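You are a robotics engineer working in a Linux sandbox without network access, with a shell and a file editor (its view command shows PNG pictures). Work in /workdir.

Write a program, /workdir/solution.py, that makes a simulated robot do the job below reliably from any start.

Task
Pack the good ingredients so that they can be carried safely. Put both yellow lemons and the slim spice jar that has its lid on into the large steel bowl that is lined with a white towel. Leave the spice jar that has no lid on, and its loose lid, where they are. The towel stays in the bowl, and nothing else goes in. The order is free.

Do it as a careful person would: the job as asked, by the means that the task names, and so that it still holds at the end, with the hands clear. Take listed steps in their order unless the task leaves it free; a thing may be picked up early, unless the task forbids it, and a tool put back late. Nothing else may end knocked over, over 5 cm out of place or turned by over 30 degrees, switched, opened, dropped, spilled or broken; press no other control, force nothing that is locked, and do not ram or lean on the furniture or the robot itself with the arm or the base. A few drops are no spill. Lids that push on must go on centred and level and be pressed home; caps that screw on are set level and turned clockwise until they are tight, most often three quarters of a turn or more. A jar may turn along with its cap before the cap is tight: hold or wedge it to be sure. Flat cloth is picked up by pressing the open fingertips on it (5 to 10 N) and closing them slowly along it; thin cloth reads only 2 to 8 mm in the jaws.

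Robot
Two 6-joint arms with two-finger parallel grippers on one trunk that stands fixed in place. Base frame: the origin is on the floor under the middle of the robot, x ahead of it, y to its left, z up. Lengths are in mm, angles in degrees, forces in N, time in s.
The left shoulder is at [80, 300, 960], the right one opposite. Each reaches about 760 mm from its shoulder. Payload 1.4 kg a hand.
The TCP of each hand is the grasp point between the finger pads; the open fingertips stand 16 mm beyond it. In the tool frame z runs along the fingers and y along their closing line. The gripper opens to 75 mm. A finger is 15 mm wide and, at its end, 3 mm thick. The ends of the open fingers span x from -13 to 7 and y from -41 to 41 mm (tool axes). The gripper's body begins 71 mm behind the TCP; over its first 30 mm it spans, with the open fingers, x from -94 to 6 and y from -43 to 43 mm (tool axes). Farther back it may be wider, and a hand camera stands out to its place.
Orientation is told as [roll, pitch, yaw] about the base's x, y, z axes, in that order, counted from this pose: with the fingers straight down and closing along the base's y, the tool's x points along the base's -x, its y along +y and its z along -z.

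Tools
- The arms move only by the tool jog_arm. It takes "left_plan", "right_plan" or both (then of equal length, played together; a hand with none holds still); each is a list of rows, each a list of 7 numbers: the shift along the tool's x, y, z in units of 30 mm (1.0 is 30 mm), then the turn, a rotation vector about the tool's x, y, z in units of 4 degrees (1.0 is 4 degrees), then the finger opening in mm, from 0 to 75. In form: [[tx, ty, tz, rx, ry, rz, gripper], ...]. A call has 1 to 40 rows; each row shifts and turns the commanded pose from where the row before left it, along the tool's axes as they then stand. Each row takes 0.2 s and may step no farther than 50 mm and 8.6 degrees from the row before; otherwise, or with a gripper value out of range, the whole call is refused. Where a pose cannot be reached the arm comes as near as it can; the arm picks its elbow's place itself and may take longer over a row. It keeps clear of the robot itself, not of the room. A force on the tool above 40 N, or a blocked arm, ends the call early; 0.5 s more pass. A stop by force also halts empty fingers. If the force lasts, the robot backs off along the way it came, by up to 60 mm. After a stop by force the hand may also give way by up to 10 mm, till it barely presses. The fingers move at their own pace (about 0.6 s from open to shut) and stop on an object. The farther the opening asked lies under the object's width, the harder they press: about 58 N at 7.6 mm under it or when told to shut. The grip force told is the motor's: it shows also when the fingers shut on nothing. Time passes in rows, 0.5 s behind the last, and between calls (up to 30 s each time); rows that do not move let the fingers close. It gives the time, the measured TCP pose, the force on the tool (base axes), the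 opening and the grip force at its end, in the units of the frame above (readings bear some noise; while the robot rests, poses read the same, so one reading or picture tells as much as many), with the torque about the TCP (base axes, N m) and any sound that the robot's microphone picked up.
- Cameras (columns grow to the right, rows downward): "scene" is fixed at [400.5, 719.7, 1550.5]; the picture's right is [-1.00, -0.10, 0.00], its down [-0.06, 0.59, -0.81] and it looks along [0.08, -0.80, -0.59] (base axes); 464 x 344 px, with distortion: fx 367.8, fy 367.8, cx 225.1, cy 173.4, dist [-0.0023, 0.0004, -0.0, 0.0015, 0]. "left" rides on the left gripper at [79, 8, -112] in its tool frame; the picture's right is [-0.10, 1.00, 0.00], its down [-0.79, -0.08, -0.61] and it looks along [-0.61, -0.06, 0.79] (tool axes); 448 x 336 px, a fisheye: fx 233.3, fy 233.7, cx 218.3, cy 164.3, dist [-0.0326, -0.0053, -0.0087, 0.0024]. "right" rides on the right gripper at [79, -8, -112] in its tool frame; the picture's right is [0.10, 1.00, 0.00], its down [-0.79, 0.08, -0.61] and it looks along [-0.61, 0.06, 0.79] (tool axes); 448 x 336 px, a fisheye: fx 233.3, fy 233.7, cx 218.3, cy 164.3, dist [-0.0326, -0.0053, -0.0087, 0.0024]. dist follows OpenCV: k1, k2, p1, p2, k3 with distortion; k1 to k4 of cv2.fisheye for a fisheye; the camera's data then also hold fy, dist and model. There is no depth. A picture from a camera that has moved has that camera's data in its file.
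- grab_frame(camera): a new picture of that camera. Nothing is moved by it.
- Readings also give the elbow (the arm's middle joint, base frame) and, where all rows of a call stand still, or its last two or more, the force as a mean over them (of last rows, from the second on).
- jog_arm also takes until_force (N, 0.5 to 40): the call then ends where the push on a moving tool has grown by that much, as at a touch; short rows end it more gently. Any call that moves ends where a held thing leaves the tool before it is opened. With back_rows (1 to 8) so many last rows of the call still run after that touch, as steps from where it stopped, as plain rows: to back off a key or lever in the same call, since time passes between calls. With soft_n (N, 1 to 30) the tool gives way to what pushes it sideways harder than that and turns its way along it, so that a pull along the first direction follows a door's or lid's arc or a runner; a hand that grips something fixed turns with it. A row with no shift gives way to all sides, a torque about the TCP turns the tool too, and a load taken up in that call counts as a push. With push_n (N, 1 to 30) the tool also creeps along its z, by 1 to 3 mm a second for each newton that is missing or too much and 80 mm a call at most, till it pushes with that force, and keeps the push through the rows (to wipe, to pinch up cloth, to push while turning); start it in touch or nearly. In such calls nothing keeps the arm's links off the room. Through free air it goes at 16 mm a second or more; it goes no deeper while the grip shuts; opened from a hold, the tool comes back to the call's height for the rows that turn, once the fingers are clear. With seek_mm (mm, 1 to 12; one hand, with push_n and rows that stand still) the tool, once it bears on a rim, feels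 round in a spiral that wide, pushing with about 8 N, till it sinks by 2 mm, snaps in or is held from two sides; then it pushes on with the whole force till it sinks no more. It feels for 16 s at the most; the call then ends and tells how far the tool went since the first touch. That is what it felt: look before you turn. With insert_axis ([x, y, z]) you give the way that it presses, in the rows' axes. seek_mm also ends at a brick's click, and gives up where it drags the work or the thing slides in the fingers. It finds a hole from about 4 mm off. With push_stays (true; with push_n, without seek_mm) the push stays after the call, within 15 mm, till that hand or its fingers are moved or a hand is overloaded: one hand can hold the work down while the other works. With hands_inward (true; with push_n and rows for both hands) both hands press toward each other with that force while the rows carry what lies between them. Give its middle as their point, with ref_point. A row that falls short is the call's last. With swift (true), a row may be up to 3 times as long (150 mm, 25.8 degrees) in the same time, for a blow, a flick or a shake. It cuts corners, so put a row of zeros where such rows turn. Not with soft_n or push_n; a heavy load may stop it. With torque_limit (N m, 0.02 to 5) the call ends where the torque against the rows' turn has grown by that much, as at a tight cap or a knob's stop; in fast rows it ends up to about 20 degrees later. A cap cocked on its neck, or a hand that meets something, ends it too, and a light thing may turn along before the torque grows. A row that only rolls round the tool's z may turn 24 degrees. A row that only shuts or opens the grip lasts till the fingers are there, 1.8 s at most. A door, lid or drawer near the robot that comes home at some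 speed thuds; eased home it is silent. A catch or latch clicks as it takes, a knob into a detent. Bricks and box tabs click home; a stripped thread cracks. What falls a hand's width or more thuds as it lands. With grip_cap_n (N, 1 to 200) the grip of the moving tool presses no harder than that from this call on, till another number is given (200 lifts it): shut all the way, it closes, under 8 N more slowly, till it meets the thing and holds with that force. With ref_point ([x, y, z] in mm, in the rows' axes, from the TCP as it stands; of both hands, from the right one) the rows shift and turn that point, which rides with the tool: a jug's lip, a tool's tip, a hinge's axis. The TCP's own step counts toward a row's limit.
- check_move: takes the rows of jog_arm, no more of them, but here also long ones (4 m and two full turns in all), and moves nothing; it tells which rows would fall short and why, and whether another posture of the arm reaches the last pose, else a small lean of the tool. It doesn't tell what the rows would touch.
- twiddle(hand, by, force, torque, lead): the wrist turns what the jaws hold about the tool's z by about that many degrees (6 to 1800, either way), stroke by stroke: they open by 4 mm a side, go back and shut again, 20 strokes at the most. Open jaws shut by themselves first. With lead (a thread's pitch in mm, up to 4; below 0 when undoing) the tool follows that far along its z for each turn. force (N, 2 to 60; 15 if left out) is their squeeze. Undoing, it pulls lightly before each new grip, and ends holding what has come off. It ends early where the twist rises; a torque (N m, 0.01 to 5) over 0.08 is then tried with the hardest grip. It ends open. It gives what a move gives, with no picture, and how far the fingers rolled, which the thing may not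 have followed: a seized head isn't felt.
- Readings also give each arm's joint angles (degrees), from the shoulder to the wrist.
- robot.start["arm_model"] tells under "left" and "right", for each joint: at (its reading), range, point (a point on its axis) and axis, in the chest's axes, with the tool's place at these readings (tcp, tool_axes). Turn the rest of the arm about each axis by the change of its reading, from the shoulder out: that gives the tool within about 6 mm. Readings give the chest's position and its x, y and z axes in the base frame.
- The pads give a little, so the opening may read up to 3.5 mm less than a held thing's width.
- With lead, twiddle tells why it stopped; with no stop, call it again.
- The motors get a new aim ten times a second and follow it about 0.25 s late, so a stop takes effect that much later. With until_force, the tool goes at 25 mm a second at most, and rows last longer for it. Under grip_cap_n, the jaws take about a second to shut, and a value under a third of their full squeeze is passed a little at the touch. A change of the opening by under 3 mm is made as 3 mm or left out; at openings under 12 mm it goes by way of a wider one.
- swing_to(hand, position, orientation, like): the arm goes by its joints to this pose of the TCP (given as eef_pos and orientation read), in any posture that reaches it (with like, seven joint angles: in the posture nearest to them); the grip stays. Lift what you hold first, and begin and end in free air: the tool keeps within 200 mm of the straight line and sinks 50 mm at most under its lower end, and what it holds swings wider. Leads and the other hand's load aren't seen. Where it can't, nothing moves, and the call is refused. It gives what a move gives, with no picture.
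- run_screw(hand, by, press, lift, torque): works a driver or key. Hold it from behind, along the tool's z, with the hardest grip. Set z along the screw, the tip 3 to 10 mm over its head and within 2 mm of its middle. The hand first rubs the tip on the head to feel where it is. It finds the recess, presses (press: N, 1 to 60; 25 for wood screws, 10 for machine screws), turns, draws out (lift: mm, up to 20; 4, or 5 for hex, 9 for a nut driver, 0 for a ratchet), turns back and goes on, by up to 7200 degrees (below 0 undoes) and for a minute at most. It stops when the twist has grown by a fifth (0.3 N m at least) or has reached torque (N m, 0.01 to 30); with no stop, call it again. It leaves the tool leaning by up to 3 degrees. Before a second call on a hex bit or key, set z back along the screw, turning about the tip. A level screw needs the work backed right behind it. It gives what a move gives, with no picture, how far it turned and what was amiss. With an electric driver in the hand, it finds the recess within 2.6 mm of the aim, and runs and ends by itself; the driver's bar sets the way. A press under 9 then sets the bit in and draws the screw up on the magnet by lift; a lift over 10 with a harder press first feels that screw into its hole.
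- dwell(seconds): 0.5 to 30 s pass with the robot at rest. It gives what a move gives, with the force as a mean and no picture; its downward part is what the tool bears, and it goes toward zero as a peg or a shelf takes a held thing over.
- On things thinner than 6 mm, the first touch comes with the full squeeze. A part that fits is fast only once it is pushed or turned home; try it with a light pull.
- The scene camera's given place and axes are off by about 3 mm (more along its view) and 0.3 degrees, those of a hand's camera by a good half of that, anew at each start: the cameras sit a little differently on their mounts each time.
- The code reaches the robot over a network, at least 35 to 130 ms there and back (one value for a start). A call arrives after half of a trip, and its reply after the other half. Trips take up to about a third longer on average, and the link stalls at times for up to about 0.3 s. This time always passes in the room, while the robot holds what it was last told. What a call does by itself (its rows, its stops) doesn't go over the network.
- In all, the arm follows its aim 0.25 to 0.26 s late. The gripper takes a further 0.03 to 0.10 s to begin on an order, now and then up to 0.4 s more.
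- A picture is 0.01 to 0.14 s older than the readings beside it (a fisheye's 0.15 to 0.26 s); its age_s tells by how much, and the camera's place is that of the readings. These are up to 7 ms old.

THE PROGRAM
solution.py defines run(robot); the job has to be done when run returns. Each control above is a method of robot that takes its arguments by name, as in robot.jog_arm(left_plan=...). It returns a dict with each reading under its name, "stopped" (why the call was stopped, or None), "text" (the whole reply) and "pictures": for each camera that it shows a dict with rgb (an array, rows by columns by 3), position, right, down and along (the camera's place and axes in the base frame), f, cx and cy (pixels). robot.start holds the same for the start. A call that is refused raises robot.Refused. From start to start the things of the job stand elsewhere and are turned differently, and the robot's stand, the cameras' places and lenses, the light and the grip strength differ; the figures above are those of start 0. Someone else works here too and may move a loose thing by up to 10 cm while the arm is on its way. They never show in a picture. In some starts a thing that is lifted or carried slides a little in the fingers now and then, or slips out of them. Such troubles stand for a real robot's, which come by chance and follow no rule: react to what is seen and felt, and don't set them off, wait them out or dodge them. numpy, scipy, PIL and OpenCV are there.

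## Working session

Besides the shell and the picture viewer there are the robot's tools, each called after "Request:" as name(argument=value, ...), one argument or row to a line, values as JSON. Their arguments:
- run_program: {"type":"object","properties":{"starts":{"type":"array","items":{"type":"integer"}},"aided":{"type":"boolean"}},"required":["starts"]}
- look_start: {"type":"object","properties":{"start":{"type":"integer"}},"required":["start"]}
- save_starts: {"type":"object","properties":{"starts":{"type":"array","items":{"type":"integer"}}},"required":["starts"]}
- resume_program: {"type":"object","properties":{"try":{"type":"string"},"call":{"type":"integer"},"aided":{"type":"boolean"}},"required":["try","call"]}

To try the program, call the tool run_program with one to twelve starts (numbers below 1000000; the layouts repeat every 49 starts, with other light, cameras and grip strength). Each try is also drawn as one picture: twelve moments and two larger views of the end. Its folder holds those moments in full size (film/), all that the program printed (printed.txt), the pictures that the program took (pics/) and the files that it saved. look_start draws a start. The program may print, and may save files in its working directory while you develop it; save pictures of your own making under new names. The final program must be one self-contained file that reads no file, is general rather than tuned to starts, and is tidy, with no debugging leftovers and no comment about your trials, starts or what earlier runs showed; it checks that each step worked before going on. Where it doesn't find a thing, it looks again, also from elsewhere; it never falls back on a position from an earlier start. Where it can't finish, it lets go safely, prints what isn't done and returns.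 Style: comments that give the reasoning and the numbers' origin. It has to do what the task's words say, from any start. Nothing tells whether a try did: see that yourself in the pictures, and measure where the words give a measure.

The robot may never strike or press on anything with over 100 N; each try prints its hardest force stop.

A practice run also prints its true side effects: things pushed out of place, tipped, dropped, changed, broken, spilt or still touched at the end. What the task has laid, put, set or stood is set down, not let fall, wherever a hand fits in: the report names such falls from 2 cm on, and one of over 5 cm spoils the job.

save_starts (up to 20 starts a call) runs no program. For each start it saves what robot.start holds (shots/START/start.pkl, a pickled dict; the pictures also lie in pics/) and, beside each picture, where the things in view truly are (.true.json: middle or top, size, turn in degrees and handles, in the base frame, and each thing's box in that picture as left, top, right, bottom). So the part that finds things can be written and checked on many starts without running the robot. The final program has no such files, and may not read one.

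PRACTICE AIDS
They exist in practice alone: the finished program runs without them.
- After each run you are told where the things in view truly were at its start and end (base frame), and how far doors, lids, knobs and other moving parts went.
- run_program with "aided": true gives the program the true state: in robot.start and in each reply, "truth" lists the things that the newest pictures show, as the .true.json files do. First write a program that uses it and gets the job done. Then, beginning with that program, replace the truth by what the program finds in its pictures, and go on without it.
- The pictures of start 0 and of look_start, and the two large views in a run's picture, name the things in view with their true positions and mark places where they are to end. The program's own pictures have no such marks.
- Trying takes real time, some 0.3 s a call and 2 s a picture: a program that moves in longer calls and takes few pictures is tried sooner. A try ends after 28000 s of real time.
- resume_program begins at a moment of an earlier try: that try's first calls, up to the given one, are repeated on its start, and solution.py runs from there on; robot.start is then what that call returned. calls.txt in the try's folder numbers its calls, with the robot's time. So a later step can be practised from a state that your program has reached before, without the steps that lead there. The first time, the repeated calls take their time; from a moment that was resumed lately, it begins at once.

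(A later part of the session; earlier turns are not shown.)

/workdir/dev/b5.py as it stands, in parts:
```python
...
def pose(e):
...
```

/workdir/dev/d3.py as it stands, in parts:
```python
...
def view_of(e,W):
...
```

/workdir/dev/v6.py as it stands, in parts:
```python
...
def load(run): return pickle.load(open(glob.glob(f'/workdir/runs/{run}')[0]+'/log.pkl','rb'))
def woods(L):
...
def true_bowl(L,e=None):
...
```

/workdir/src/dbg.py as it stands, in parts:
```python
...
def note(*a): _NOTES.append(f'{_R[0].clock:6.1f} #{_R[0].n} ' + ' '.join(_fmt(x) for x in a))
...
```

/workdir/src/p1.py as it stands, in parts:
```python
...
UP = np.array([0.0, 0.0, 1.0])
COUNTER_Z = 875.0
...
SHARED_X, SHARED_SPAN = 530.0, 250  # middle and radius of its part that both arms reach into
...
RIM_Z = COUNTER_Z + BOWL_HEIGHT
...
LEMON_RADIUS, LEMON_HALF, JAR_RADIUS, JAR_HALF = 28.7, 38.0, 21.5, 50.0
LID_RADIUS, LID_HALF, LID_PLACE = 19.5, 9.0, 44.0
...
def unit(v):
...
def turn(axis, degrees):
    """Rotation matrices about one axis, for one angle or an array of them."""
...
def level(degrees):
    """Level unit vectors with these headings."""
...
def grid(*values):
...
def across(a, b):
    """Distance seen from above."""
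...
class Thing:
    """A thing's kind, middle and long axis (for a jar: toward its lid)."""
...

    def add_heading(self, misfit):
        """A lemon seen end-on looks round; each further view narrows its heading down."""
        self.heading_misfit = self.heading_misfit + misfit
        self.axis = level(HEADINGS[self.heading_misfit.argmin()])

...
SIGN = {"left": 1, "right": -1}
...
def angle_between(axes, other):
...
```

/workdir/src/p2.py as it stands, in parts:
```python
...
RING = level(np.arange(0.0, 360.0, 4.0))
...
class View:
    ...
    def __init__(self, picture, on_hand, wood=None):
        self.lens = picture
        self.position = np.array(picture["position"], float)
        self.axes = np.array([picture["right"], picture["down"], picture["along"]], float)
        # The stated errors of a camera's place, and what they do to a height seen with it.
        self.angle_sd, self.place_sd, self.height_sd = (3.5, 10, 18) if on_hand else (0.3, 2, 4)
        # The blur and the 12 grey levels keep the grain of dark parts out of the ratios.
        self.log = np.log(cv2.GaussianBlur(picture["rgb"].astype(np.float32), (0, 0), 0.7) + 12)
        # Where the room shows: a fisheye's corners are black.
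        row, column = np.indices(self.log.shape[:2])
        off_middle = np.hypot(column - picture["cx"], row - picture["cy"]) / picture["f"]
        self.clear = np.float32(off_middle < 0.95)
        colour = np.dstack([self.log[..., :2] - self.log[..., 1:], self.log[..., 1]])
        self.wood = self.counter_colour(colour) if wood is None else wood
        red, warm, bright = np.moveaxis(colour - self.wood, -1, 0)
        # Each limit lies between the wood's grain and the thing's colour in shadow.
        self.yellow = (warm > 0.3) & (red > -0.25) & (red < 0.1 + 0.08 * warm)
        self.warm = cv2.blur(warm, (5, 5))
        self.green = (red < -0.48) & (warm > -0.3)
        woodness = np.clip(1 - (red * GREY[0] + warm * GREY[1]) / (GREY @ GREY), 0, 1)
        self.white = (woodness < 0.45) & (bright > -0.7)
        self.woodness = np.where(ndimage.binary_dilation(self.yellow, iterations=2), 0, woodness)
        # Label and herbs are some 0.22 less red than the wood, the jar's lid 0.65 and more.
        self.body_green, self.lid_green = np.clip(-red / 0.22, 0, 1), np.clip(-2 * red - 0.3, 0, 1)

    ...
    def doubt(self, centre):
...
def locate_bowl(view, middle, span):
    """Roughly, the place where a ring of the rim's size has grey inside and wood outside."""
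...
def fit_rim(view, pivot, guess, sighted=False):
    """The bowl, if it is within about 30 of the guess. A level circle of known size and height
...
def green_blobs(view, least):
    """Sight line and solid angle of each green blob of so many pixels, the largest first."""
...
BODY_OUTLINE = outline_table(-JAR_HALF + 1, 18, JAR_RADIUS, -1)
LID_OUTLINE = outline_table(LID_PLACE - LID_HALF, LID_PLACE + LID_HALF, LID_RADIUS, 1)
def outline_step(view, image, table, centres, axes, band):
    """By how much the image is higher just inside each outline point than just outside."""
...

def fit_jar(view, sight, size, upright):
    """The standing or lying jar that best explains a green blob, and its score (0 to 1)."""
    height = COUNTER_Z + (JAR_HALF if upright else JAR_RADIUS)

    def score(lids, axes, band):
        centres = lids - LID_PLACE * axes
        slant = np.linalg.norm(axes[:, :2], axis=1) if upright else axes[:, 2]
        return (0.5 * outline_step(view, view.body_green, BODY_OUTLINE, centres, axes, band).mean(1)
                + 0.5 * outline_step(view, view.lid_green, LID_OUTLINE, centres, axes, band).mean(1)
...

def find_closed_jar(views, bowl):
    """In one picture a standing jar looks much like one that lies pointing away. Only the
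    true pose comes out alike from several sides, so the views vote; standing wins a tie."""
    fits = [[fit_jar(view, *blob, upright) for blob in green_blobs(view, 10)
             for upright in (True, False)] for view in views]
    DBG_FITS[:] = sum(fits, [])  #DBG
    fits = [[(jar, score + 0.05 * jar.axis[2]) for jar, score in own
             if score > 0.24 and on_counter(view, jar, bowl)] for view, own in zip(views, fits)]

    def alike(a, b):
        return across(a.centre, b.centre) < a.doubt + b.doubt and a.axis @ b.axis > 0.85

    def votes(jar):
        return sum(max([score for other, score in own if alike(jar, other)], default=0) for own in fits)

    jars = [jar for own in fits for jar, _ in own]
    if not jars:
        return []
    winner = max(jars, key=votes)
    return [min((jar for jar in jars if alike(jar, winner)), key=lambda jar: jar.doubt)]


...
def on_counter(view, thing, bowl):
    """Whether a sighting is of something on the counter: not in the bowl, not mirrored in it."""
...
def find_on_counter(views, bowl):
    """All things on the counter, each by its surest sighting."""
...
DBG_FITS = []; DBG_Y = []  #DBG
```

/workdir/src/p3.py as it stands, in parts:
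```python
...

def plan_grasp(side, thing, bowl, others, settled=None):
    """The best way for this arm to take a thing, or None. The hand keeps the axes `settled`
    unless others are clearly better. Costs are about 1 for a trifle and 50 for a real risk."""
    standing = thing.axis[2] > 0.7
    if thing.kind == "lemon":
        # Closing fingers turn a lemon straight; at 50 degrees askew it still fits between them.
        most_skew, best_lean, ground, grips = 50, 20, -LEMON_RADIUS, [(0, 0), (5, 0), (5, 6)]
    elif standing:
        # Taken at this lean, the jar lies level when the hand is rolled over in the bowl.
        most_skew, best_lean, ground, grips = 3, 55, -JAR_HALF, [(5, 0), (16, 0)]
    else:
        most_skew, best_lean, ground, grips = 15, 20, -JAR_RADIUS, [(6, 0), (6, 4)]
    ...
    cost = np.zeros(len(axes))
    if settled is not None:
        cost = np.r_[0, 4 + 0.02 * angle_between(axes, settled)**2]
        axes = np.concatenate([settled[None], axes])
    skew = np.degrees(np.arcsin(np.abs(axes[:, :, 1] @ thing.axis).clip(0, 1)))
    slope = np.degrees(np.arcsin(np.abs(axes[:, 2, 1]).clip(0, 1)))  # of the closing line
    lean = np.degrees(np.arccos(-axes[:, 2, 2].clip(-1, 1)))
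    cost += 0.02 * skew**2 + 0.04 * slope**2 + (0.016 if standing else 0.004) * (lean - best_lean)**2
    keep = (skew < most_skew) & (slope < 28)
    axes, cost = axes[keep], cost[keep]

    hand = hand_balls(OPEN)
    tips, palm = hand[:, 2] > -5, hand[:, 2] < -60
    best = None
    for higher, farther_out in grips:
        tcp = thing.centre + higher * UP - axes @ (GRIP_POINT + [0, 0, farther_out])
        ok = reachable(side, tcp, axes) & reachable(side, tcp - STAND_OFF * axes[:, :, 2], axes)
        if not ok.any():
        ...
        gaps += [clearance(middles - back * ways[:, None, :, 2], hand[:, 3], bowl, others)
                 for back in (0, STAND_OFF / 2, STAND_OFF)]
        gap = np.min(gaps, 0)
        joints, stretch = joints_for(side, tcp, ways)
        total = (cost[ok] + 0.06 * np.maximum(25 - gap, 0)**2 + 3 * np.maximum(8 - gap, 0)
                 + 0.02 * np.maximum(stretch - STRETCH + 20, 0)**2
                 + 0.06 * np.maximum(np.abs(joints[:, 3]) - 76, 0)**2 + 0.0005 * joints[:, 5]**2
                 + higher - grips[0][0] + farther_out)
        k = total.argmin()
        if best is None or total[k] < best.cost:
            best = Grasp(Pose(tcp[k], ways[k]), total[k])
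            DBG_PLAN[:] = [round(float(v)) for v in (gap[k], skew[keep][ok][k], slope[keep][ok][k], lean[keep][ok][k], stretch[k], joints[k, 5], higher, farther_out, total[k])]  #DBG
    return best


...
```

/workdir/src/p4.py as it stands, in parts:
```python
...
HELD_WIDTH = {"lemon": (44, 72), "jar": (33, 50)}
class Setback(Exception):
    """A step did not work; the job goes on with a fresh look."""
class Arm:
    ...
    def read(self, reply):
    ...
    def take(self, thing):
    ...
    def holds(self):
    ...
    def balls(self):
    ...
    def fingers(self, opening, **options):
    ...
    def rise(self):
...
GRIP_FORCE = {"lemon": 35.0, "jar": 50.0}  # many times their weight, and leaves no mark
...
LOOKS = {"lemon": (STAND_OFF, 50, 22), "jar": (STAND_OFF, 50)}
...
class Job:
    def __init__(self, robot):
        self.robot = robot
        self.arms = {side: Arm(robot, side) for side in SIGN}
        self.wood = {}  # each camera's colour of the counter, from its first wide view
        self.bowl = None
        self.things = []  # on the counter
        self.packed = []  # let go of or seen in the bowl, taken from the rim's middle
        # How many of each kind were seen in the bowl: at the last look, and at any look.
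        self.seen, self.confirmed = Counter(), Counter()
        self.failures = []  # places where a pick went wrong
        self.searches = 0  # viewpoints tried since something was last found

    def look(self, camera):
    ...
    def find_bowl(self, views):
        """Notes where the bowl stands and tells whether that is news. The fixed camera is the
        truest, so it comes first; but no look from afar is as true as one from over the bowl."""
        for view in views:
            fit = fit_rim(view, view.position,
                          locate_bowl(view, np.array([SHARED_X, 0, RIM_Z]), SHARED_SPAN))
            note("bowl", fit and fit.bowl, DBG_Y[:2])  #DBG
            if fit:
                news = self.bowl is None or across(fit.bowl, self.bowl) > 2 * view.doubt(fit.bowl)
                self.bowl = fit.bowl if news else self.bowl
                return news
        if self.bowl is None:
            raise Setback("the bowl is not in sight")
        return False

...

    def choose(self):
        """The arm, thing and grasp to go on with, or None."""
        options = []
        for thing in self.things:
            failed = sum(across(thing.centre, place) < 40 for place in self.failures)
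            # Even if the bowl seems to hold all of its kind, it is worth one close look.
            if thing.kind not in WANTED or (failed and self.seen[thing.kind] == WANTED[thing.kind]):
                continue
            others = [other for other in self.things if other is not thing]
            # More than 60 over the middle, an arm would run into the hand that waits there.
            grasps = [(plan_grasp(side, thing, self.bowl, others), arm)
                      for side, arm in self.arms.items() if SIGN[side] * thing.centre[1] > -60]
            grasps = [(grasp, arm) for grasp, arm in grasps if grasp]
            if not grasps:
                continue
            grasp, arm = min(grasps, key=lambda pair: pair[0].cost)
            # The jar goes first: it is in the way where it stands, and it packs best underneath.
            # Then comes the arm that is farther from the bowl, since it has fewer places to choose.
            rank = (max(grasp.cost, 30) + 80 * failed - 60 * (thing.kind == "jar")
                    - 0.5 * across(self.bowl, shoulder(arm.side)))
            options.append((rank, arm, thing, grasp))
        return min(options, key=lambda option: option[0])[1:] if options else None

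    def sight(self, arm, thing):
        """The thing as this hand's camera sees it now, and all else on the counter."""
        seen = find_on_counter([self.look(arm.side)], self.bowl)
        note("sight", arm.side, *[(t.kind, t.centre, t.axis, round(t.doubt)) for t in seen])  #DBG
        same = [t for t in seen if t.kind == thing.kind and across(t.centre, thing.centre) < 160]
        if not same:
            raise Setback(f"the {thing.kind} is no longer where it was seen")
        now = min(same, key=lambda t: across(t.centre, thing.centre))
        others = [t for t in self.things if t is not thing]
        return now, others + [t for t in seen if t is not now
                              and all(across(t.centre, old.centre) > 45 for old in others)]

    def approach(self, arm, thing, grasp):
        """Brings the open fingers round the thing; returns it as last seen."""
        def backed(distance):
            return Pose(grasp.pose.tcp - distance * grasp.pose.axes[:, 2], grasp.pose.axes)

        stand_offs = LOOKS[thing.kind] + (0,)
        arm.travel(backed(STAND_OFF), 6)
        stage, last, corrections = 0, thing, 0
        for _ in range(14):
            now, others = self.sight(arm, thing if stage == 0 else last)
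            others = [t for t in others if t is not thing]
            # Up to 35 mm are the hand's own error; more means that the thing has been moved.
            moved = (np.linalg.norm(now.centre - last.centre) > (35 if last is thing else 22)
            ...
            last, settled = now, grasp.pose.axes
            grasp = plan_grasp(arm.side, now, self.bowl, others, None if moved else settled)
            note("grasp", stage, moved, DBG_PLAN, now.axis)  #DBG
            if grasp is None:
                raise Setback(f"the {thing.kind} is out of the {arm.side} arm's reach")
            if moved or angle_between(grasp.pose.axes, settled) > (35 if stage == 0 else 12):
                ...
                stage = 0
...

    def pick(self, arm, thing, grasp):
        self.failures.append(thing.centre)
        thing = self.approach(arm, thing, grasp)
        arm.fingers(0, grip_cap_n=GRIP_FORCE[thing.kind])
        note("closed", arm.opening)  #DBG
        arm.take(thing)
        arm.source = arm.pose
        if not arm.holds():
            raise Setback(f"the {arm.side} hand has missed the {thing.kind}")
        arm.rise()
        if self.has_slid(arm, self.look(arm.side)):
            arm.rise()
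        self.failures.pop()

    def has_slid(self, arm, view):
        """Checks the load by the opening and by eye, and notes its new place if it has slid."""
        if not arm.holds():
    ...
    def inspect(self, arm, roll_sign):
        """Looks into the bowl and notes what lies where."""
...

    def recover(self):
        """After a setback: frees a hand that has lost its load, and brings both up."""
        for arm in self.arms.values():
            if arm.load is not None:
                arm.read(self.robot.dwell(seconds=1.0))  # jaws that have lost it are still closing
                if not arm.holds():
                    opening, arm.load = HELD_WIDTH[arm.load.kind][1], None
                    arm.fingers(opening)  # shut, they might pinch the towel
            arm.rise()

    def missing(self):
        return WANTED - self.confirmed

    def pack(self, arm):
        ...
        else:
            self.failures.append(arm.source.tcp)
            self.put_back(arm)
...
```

```bash
cd /workdir/src; python3 - <<'E'
p=open('p2.py').read()
old=p[p.index('def fit_jar(view, sight, size, upright):'):p.index('def find_closed_jar')]
new='''def fit_jar(view, lids, axes):
    """The standing or lying jar that best explains the picture, and its score (0 to 1). The
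    search begins with each of these places of the lid, combined with each of these axes."""
    upright = axes[0, 2] > 0.7
    height = COUNTER_Z + (JAR_HALF if upright else JAR_RADIUS)

    def score(lids, axes, band):
        centres = lids - LID_PLACE * axes
        slant = np.linalg.norm(axes[:, :2], axis=1) if upright else axes[:, 2]
        return (0.5 * outline_step(view, view.body_green, BODY_OUTLINE, centres, axes, band).mean(1)
                + 0.5 * outline_step(view, view.lid_green, LID_OUTLINE, centres, axes, band).mean(1)
                - 0.02 * ((centres[:, 2] - height) / view.height_sd)**2
                - 0.01 * (np.degrees(slant) / (view.angle_sd + 0.5))**2)

    lids, axes = np.repeat(lids, len(axes), 0), np.tile(axes, (len(lids), 1))
    # Refine: scatter round the best few, ever closer, and judge by an ever narrower band.
    noise = np.random.default_rng(0).normal
    scores = score(lids, axes, 8.0)
    for spread in (6.0, 4.5, 3.0, 2.0, 1.4, 1.0):
        parents = np.resize(np.argsort(-scores)[:8], 240)
        lids, axes = lids[parents], axes[parents]
        lids = lids + spread * (noise(size=(240, 3))
                                + 2 * noise(size=(240, 1)) * unit(lids - view.position))
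        wobble = np.radians(0.6 * spread) * noise(size=(240, 3))
        axes = unit(axes + wobble * (1 if upright else [2, 2, 1]))
        scores = score(lids, axes, 1.5 + spread)
    k = scores.argmax()
    centre = lids[k] - LID_PLACE * axes[k]
    axis = UP if upright else unit(axes[k] * [1, 1, 0])
    return Thing("jar", centre, axis, view.doubt(centre) + 60 * (1 - scores[k])), scores[k]


def jars_at_green(view):
    """For each green blob, the standing and the lying jar whose lid it might be."""
    way = 70 * 1.01 ** np.arange(330)
    for sight, size in green_blobs(view, 10):
        # The lid lies on the blob's sight line, at a fitting height and at most as large as seen.
        lids = (view.position + way[:, None] * sight)[(size * way**2 > 150) & (size * way**2 < 2600)]
        for height, axes in ((JAR_HALF + LID_PLACE, UP[None]), (JAR_RADIUS, RING[::3])):
            fitting = lids[np.abs(lids[:, 2] - COUNTER_Z - height) < 2.5 * view.height_sd]
            if len(fitting):
                yield fit_jar(view, fitting[::1 + len(fitting) // 25], axes)


def follow_jar(view, jar):
    """A lying jar near where it was, by its body: pointing away, it hides its own lid."""
    steps = np.arange(-30.0, 31, 7.5)
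    lids = jar.centre + LID_PLACE * jar.axis + grid(steps, steps, [-10, 0, 10])
    now, score = fit_jar(view, lids, turn(UP, np.array([-8.0, 0, 8])) @ jar.axis)
    DBG_FITS[:] = [(now, score)]  #DBG
    return [now] if score > 0.2 else []


'''
p=p.replace(old,new)
old=p[p.index("    fits = [[fit_jar(view, *blob, upright)"):p.index("    def alike(a, b):")]
new='''    fits = [[(jar, score + 0.05 * jar.axis[2]) for jar, score in jars_at_green(view)
             if score > 0.24 and on_counter(view, jar, bowl)] for view in views]

'''
p=p.replace(old,new)
p=p.replace('''        self.lens = picture
''','''        self.lens, self.on_hand = picture, on_hand
''')
open('p2.py','w').write(p)
p=open('p4.py').read()
p=p.replace('''            fit = fit_rim(view, view.position,
                          locate_bowl(view, np.array([SHARED_X, 0, RIM_Z]), SHARED_SPAN))
''','''            guess = locate_bowl(view, np.array([SHARED_X, 0, RIM_Z]), SHARED_SPAN)
            fit = fit_rim(view, view.position, guess, sighted=view.on_hand)
''')
open('p4.py','w').write(p)
E
cd ../dev; cat > d6.py <<'E'
# lying jar in close views: blob-based finder against the tracker
from d3 import *
rng=np.random.default_rng(0)
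for g in sys.argv[1:]:
  for r in sorted(glob.glob('/workdir/runs/'+g)):
    if not glob.glob(r+'/log.pkl'): continue
    L=pickle.load(open(r+'/log.pkl','rb'))
    if not L[0]['truth']: continue
    W=woods(L)
    for e in L:
        if e['tag']!='sight': continue
        j=[np.array(t['centre']) for t in e['truth'] if t['name']=='oregano jar']
        tcp=np.array(e['read'][e['cam']+'_eef_pos'])
        if not j or j[0][2]>900 or np.linalg.norm(j[0]-tcp)>110: continue
        lid=[np.array(t['centre']) for x in L[:[k for k,x in enumerate(L) if x is e][0]+1] for t in x['truth'] if t['name']=='lid' and abs(np.linalg.norm(t['centre']-j[0])-44)<3 and t['centre'][2]<905]
        if not lid: continue
        ax=unit(lid[-1]-j[0]); b=true_bowl(L,e); v=view_of(e,W)
        f=find_closed_jar([v],b); away=ax@unit(j[0]-v.position)
        d=lambda t:f"al{(t.centre-j[0])@ax:4.0f} as{(t.centre-j[0])@np.cross(UP,ax):4.0f} z{t.centre[2]-j[0][2]:4.0f} h{np.degrees(np.arccos(min(1,t.axis@ax))):3.0f}"
        follow_jar(v,Thing('jar',j[0]+[*rng.normal(0,10,2),0],turn(UP,rng.normal(0,6))@ax)); t,s=DBG_FITS[0]
        neg=[]
        for _ in range(3):
            follow_jar(v,Thing('jar',j[0]+100*level(rng.uniform(0,360)),ax)); n,sn=DBG_FITS[0]; neg.append(f'{sn:.2f}@{across(n.centre,j[0]):.0f}')
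        print(r[-12:],e['n'],f'd{np.linalg.norm(j[0]-tcp):4.0f} away {away:5.2f} | blob',d(f[0]) if f else '-'*26,'| follow',d(t),f'{s:.2f} | neg',*neg,flush=True)
E
python3 d6.py '009_*' '01[0-2]_*' '019_*'
```

```text
/010_start11 87 d  84 away  0.55 | blob al   3 as   5 z  -4 h  6 | follow al   3 as   4 z  -4 h  5 0.55 | neg 0.20@46 0.12@71 0.20@55
/010_start11 90 d  70 away  0.52 | blob al  -1 as   3 z  -2 h  4 | follow al   6 as   3 z  -7 h  4 0.52 | neg 0.20@55 0.01@168 0.20@55
/010_start11 93 d  61 away  0.56 | blob al   0 as   3 z  -2 h  4 | follow al  -2 as   3 z  -0 h  4 0.54 | neg 0.05@142 0.19@59 0.14@34
/010_start11 144 d  89 away  0.61 | blob al   8 as  -4 z  -5 h  5 | follow al   8 as  -4 z  -5 h  5 0.52 | neg 0.04@165 0.02@85 0.02@84
/010_start11 148 d  46 away  0.65 | blob al   7 as  -2 z  -4 h  6 | follow al   5 as  -2 z  -3 h  4 0.51 | neg 0.18@46 0.02@77 0.02@73
/011_start21 28 d  96 away -0.56 | blob al  -5 as  11 z  -5 h  1 | follow al  -6 as  11 z  -5 h  2 0.59 | neg 0.16@78 0.06@124 0.08@160
/011_start21 31 d  47 away -0.65 | blob al  -3 as   7 z   0 h  0 | follow al  -2 as   8 z  -0 h  2 0.62 | neg 0.10@129 0.14@65 0.11@149
19_start1004 38 d  93 away  0.80 | blob al  13 as   1 z  -8 h  0 | follow al  13 as   2 z  -8 h  0 0.50 | neg 0.04@119 0.18@98 0.37@10
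19_start1004 42 d  39 away  0.85 | blob -------------------------- | follow al  11 as  -1 z  -7 h  1 0.42 | neg 0.22@20 0.23@158 0.20@45
19_start1004 51 d  83 away -0.67 | blob al  -9 as  -8 z  -8 h  1 | follow al -10 as  -9 z  -8 h  1 0.55 | neg 0.49@11 0.22@41 0.15@52
19_start1004 54 d  94 away -0.90 | blob al  -7 as  -7 z  -4 h  1 | follow al  -8 as  -8 z  -5 h  0 0.52 | neg 0.17@125 0.20@51 0.38@19
19_start1004 77 d  95 away  0.80 | blob al  15 as   2 z -10 h  1 | follow al  12 as   1 z  -8 h  1 0.49 | neg 0.17@94 0.39@7 0.13@132
19_start1004 79 d  39 away  0.85 | blob -------------------------- | follow al  12 as   0 z  -7 h  1 0.44 | neg 0.11@179 0.24@186 0.02@107
19_start1004 168 d  91 away  0.81 | blob al  15 as   2 z  -9 h  0 | follow al  12 as   2 z  -7 h  1 0.51 | neg 0.04@140 0.02@97 0.05@81
19_start1004 171 d  36 away  0.85 | blob -------------------------- | follow al  12 as  -1 z  -6 h  0 0.43 | neg 0.06@72 0.24@181 0.09@104
19_start1004 180 d  94 away  0.80 | blob al  14 as   2 z  -8 h  0 | follow al  10 as   2 z  -5 h  0 0.51 | neg 0.13@128 0.17@98 0.13@132
19_start1004 182 d  41 away  0.84 | blob -------------------------- | follow al   7 as   0 z  -4 h  0 0.46 | neg 0.20@64 0.04@98 0.23@185
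19_start1004 191 d  93 away  0.81 | blob al  13 as   1 z  -9 h  1 | follow al   9 as   2 z  -6 h  1 0.51 | neg 0.14@133 0.14@184 0.05@81
19_start1004 195 d  37 away  0.85 | blob -------------------------- | follow al   8 as  -0 z  -4 h  1 0.42 | neg 0.10@160 0.05@82 0.01@100
19_start1004 203 d  95 away  0.80 | blob al  11 as   2 z  -5 h  1 | follow al  13 as   2 z  -8 h  1 0.52 | neg 0.17@101 0.02@107 0.02@99
19_start1004 209 d  41 away  0.84 | blob -------------------------- | follow al  12 as  -1 z  -6 h  1 0.44 | neg 0.20@41 0.23@173 0.21@42
19_start1004 217 d  92 away  0.80 | blob al  10 as   1 z  -7 h  1 | follow al   7 as   1 z  -5 h  0 0.51 | neg 0.04@137 0.04@87 0.02@108
19_start1004 220 d  42 away  0.85 | blob -------------------------- | follow al  10 as  -0 z  -6 h  1 0.44 | neg 0.09@159 0.02@106 0.10@26
19_start1004 231 d  92 away  0.81 | blob al  12 as   1 z  -8 h  0 | follow al  10 as   1 z  -6 h  1 0.50 | neg 0.02@93 0.10@120 0.12@165
19_start1004 235 d  38 away  0.85 | blob -------------------------- | follow al  10 as  -1 z  -4 h  0 0.45 | neg 0.09@183 0.05@104 0.19@109
19_start1004 246 d  93 away  0.81 | blob al  12 as   2 z  -7 h  0 | follow al  14 as   3 z  -7 h  1 0.52 | neg 0.13@123 0.17@106 0.04@138
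19_start1004 252 d  38 away  0.85 | blob -------------------------- | follow al   6 as  -1 z  -4 h  0 0.44 | neg 0.01@88 0.11@148 0.04@88
19_start1004 260 d  92 away  0.80 | blob al  11 as   1 z  -7 h  1 | follow al  12 as   1 z  -7 h  1 0.52 | neg 0.04@142 0.00@107 0.02@108
19_start1004 265 d  40 away  0.87 | blob -------------------------- | follow al   7 as   0 z  -3 h  0 0.43 | neg 0.23@168 0.13@177 0.28@18
19_start1004 275 d  90 away  0.81 | blob al  17 as   1 z  -9 h  1 | follow al  12 as   2 z  -6 h  0 0.50 | neg 0.04@132 0.18@99 0.44@21
19_start1004 278 d  35 away  0.85 | blob -------------------------- | follow al   9 as  -1 z  -6 h  0 0.44 | neg 0.02@113 0.24@155 0.05@90
019_start495 183 d  90 away -0.58 | blob al  -5 as  -1 z -10 h  1 | follow al  -5 as  -1 z -10 h  1 0.64 | neg 0.21@44 0.04@123 0.10@54
019_start495 186 d  42 away -0.67 | blob al  -6 as   0 z  -7 h  1 | follow al  -6 as   1 z  -8 h  1 0.65 | neg 0.10@66 0.22@43 0.04@71
019_start495 202 d  88 away -0.58 | blob al  -5 as  -2 z -10 h  1 | follow al  -5 as  -3 z -10 h  1 0.57 | neg 0.20@36 0.20@38 0.05@148
019_start495 205 d  44 away -0.67 | blob al  -5 as  -3 z  -7 h  2 | follow al  -5 as  -2 z  -7 h  2 0.60 | neg 0.10@61 0.01@90 0.35@19
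019_start523 28 d  89 away -0.56 | blob al  -2 as  -5 z -11 h  2 | follow al  -1 as  -5 z -10 h  2 0.66 | neg 0.07@123 0.02@116 0.07@125
019_start523 30 d  44 away -0.65 | blob al  -2 as  -3 z  -9 h  3 | follow al  -1 as  -3 z  -7 h  3 0.70 | neg 0.08@78 0.24@43 0.23@45
019_start986 30 d  96 away -0.75 | blob al -14 as   2 z -10 h  2 | follow al -12 as   2 z  -8 h  2 0.54 | neg 0.23@43 0.02@77 0.02@73
019_start986 35 d  39 away -0.87 | blob al -11 as   0 z  -3 h  1 | follow al -10 as   0 z  -3 h  1 0.53 | neg 0.20@50 0.51@13 0.03@103
```

```bash
cd /workdir/src; python3 - <<'E'
p=open('p2.py').read()
p=p.replace("    return [now] if score > 0.2 else []","    return [now] if score > 0.3 else []  # the body's outline alone scores up to 0.5")
open('p2.py','w').write(p)

p=open('p1.py').read()
p=p.replace('''    def add_heading(self, misfit):''','''    def overlaps(self, other):
        """Whether the two reach so deep into each other that they must be one thing."""
        own, others = self.balls()[:, None], other.balls()
        apart = np.linalg.norm(own[..., :3] - others[:, :3], axis=2)
        return bool((apart < 0.7 * (own[..., 3] + others[:, 3])).any())

    def add_heading(self, misfit):''')
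open('p1.py','w').write(p)

p=open('p3.py').read()
p=p.replace('''def plan_grasp(side, thing, bowl, others, settled=None):
    """The best way for this arm to take a thing, or None. The hand keeps the axes `settled`
    unless others are clearly better. Costs are about 1 for a trifle and 50 for a real risk."""
''','''def plan_grasp(side, thing, bowl, others, failed, settled=None):
    """The best way for this arm to take a thing, or None. The hand shuns the poses in which it
    has `failed`, and keeps the axes `settled` unless others are clearly better. Costs are about
    1 for a trifle and 50 for a real risk."""
    others = [other for other in others if not other.overlaps(thing)]
''')
p=p.replace('''    keep = (skew < most_skew) & (slope < 28)
''','''    for pose in failed:
        cost += 15 * np.exp(-(angle_between(axes, pose.axes) / 15)**2)
    keep = (skew < most_skew) & (slope < 28)
''')
p=p.replace('''        k = total.argmin()
        if best is None or total[k] < best.cost:
''','''        k = np.where(gap > -5, total, np.inf).argmin()  # the balls are 5 fuller than the parts
        if gap[k] > -5 and (best is None or total[k] < best.cost):
''')
open('p3.py','w').write(p)

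p=open('p4.py').read()
p=p.replace('''        self.failures = []  # places where a pick went wrong
''','''        self.failures = []  # grasp poses that came to nothing
''')
p=p.replace('''    def choose(self):''','''    def failures_at(self, thing):
        return [pose for pose in self.failures if across(pose.tcp, thing.centre) < 40]

    def choose(self):''')
p=p.replace('''            failed = sum(across(thing.centre, place) < 40 for place in self.failures)
''','''            failed = self.failures_at(thing)
''')
p=p.replace('''            others = [other for other in self.things if other is not thing]
            # More than 60 over the middle, an arm would run into the hand that waits there.
            grasps = [(plan_grasp(side, thing, self.bowl, others), arm)
''','''            # More than 60 over the middle, an arm would run into the hand that waits there.
            grasps = [(plan_grasp(side, thing, self.bowl, self.things, failed), arm)
''')
p=p.replace("80 * failed - 60","80 * len(failed) - 60")
old=p[p.index('    def sight(self, arm, thing):'):p.index('    def approach(')]
new='''    def sight(self, arm, thing):
        """The thing as this hand's camera sees it now, and all else that it sees."""
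        view = self.look(arm.side)
        seen = find_on_counter([view], self.bowl)
        note("sight", arm.side, *[(t.kind, t.centre, t.axis, round(t.doubt)) for t in seen])  #DBG
        # Someone may have moved it by 100, and each sighting may be 30 off.
        same = [t for t in seen if t.kind == thing.kind and across(t.centre, thing.centre) < 160]
        seen = [t for t in seen if t not in same]
        if thing.kind == "jar" and thing.axis[2] == 0:
            same = follow_jar(view, thing) or same
            note("follow", *[(t.centre, t.axis, s) for t, s in DBG_FITS])  #DBG
        if not same:
            raise Setback(f"the {thing.kind} is no longer where it was seen")
        return min(same, key=lambda t: across(t.centre, thing.centre)), seen

'''
p=p.replace(old,new)
p=p.replace('''        stand_offs = LOOKS[thing.kind] + (0,)
''','''        stand_offs = LOOKS[thing.kind] + (0,)
        surveyed = [other for other in self.things if other is not thing]
''')
p=p.replace('''            now, others = self.sight(arm, thing if stage == 0 else last)
            others = [t for t in others if t is not thing]
''','''            now, seen = self.sight(arm, last)
            others = surveyed + [new for new in seen if not any(map(new.overlaps, surveyed))]
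''')
p=p.replace('''            grasp = plan_grasp(arm.side, now, self.bowl, others, None if moved else settled)
''','''            grasp = plan_grasp(arm.side, now, self.bowl, others, self.failures_at(thing),
                               None if moved else settled)
''')
p=p.replace('''                raise Setback(f"the {thing.kind} is out of the {arm.side} arm's reach")''','''                raise Setback(f"the {arm.side} hand has no clear way to the {thing.kind}")''')
old=p[p.index('    def pick(self, arm, thing, grasp):'):p.index('    def has_slid')]
new='''    def pick(self, arm, thing, grasp):
        try:
            arm.take(self.approach(arm, thing, grasp))
            arm.source = arm.pose
            arm.fingers(0, grip_cap_n=GRIP_FORCE[thing.kind])
            note("closed", arm.opening)  #DBG
            if not arm.holds():
                raise Setback(f"the {arm.side} hand has missed the {thing.kind}")
        except Setback:
            self.failures.append(grasp.pose)
            raise
        arm.rise()
        if self.has_slid(arm, self.look(arm.side)):
            arm.rise()

'''
p=p.replace(old,new)
old=p[p.index('    def recover(self):'):p.index('    def missing')]
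new='''    def recover(self):
        """After a setback: frees a hand that has lost its load, and brings both up."""
        for arm in self.arms.values():
            if arm.load is not None:
                arm.read(self.robot.dwell(seconds=1.0))  # jaws that have lost it are still closing
                if not arm.holds():
                    opening, arm.load = HELD_WIDTH[arm.load.kind][1], None
                    arm.fingers(opening)  # shut, they might pinch the towel
                    arm.rise()
                    self.inspect(arm, SIGN[arm.side])  # it may have fallen in
            arm.rise()

'''
p=p.replace(old,new)
p=p.replace("self.failures.append(arm.source.tcp)","self.failures.append(arm.source)")
open('p4.py','w').write(p)
E
grep -n "inspect(arm, -SIGN" -B3 p4.py; grep -h ' release ' ../runs/01[2-4]*/notes.txt | awk '{print $8}' | sort -n | uniq -c | tr '\n' ';'
```

```text
422-    def pack(self, arm):
423-        if self.place(arm):
424-            roll = joints_for(arm.side, *arm.pose)[0][5]
425:            self.inspect(arm, -SIGN[arm.side] * np.sign(roll))
      2 -130;      1 -120;      8 -110;      8 -100;      7 -90;      3 -80;      2 -70;      6 -60;      2 70;     12 80;     12 90;     15 100;      3 110;      6 120;      7 130;
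```

```bash
cd /workdir; ls; ls src dev runs | head -120; wc -l src/*.py; cat src/build.sh
```

```text
__pycache__
dev
pics
runs
shots
solution.py
src
start0
view
dev:
a1.py
a2.py
a3.py
a4.py
a5.py
a6.py
a7.py
b1.py
b2.py
b3.py
b4.py
b5.py
base.py
c1.py
c2.py
c3.py
c4.py
c5.py
c6.py
c7.py
d1.py
d2.py
d3.py
d4.py
d5.py
d6.py
e1.py
e2.py
geo.py
keep
kin.py
mont.py
plan.py
rel.sh
st.py
tr.py
trp.py
v1.py
v2.py
v3.py
v4.py
v5.py
v6.py
vis0.py
vis1.py

runs:
002_start1
004_start0
005_start1
006_start0
006_start14
006_start18
006_start22
006_start8
006_start9
007_start0
007_start8
008_start16
008_start2
008_start22
008_start8
009_start1
009_start10
009_start11
009_start12
009_start3
009_start4
009_start5
009_start6
009_start7
009_start9
010_start10
010_start11
010_start13
010_start14
010_start15
010_start17
010_start18
010_start19
010_start2
010_start20
010_start4
010_start9
011_start2
011_start21
011_start23
011_start24
011_start25
011_start26
011_start27
011_start28
011_start29
011_start30
012_start24
012_start31
012_start32
012_start33
012_start34
012_start35
012_start36
012_start37
012_start38
012_start39
013_start101
013_start103
013_start106
013_start112
013_start117
013_start120
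013_start125
013_start129
013_start134
013_start98
014_start50
014_start53
014_start57
014_start63
014_start71
   41 src/dbg.py
   42 src/inj.py
  206 src/p1.py
  467 src/p2.py
  183 src/p3.py
  478 src/p4.py
 1417 total
#!/bin/bash
cd /workdir/src
if [ "$1" = final ]; then cat p1.py p2.py p3.py p4.py | grep -v '#DBG' > ../solution.py
elif [ "$1" = inject ]; then (cat p1.py p2.py p3.py p4.py dbg.py; echo "MODE = '$2'.split(','); SEED = ${3:-0}"; cat inj.py) > ../solution.py
else cat p1.py p2.py p3.py p4.py dbg.py > ../solution.py; fi
python3 -m py_compile ../solution.py && wc -l ../solution.py
```

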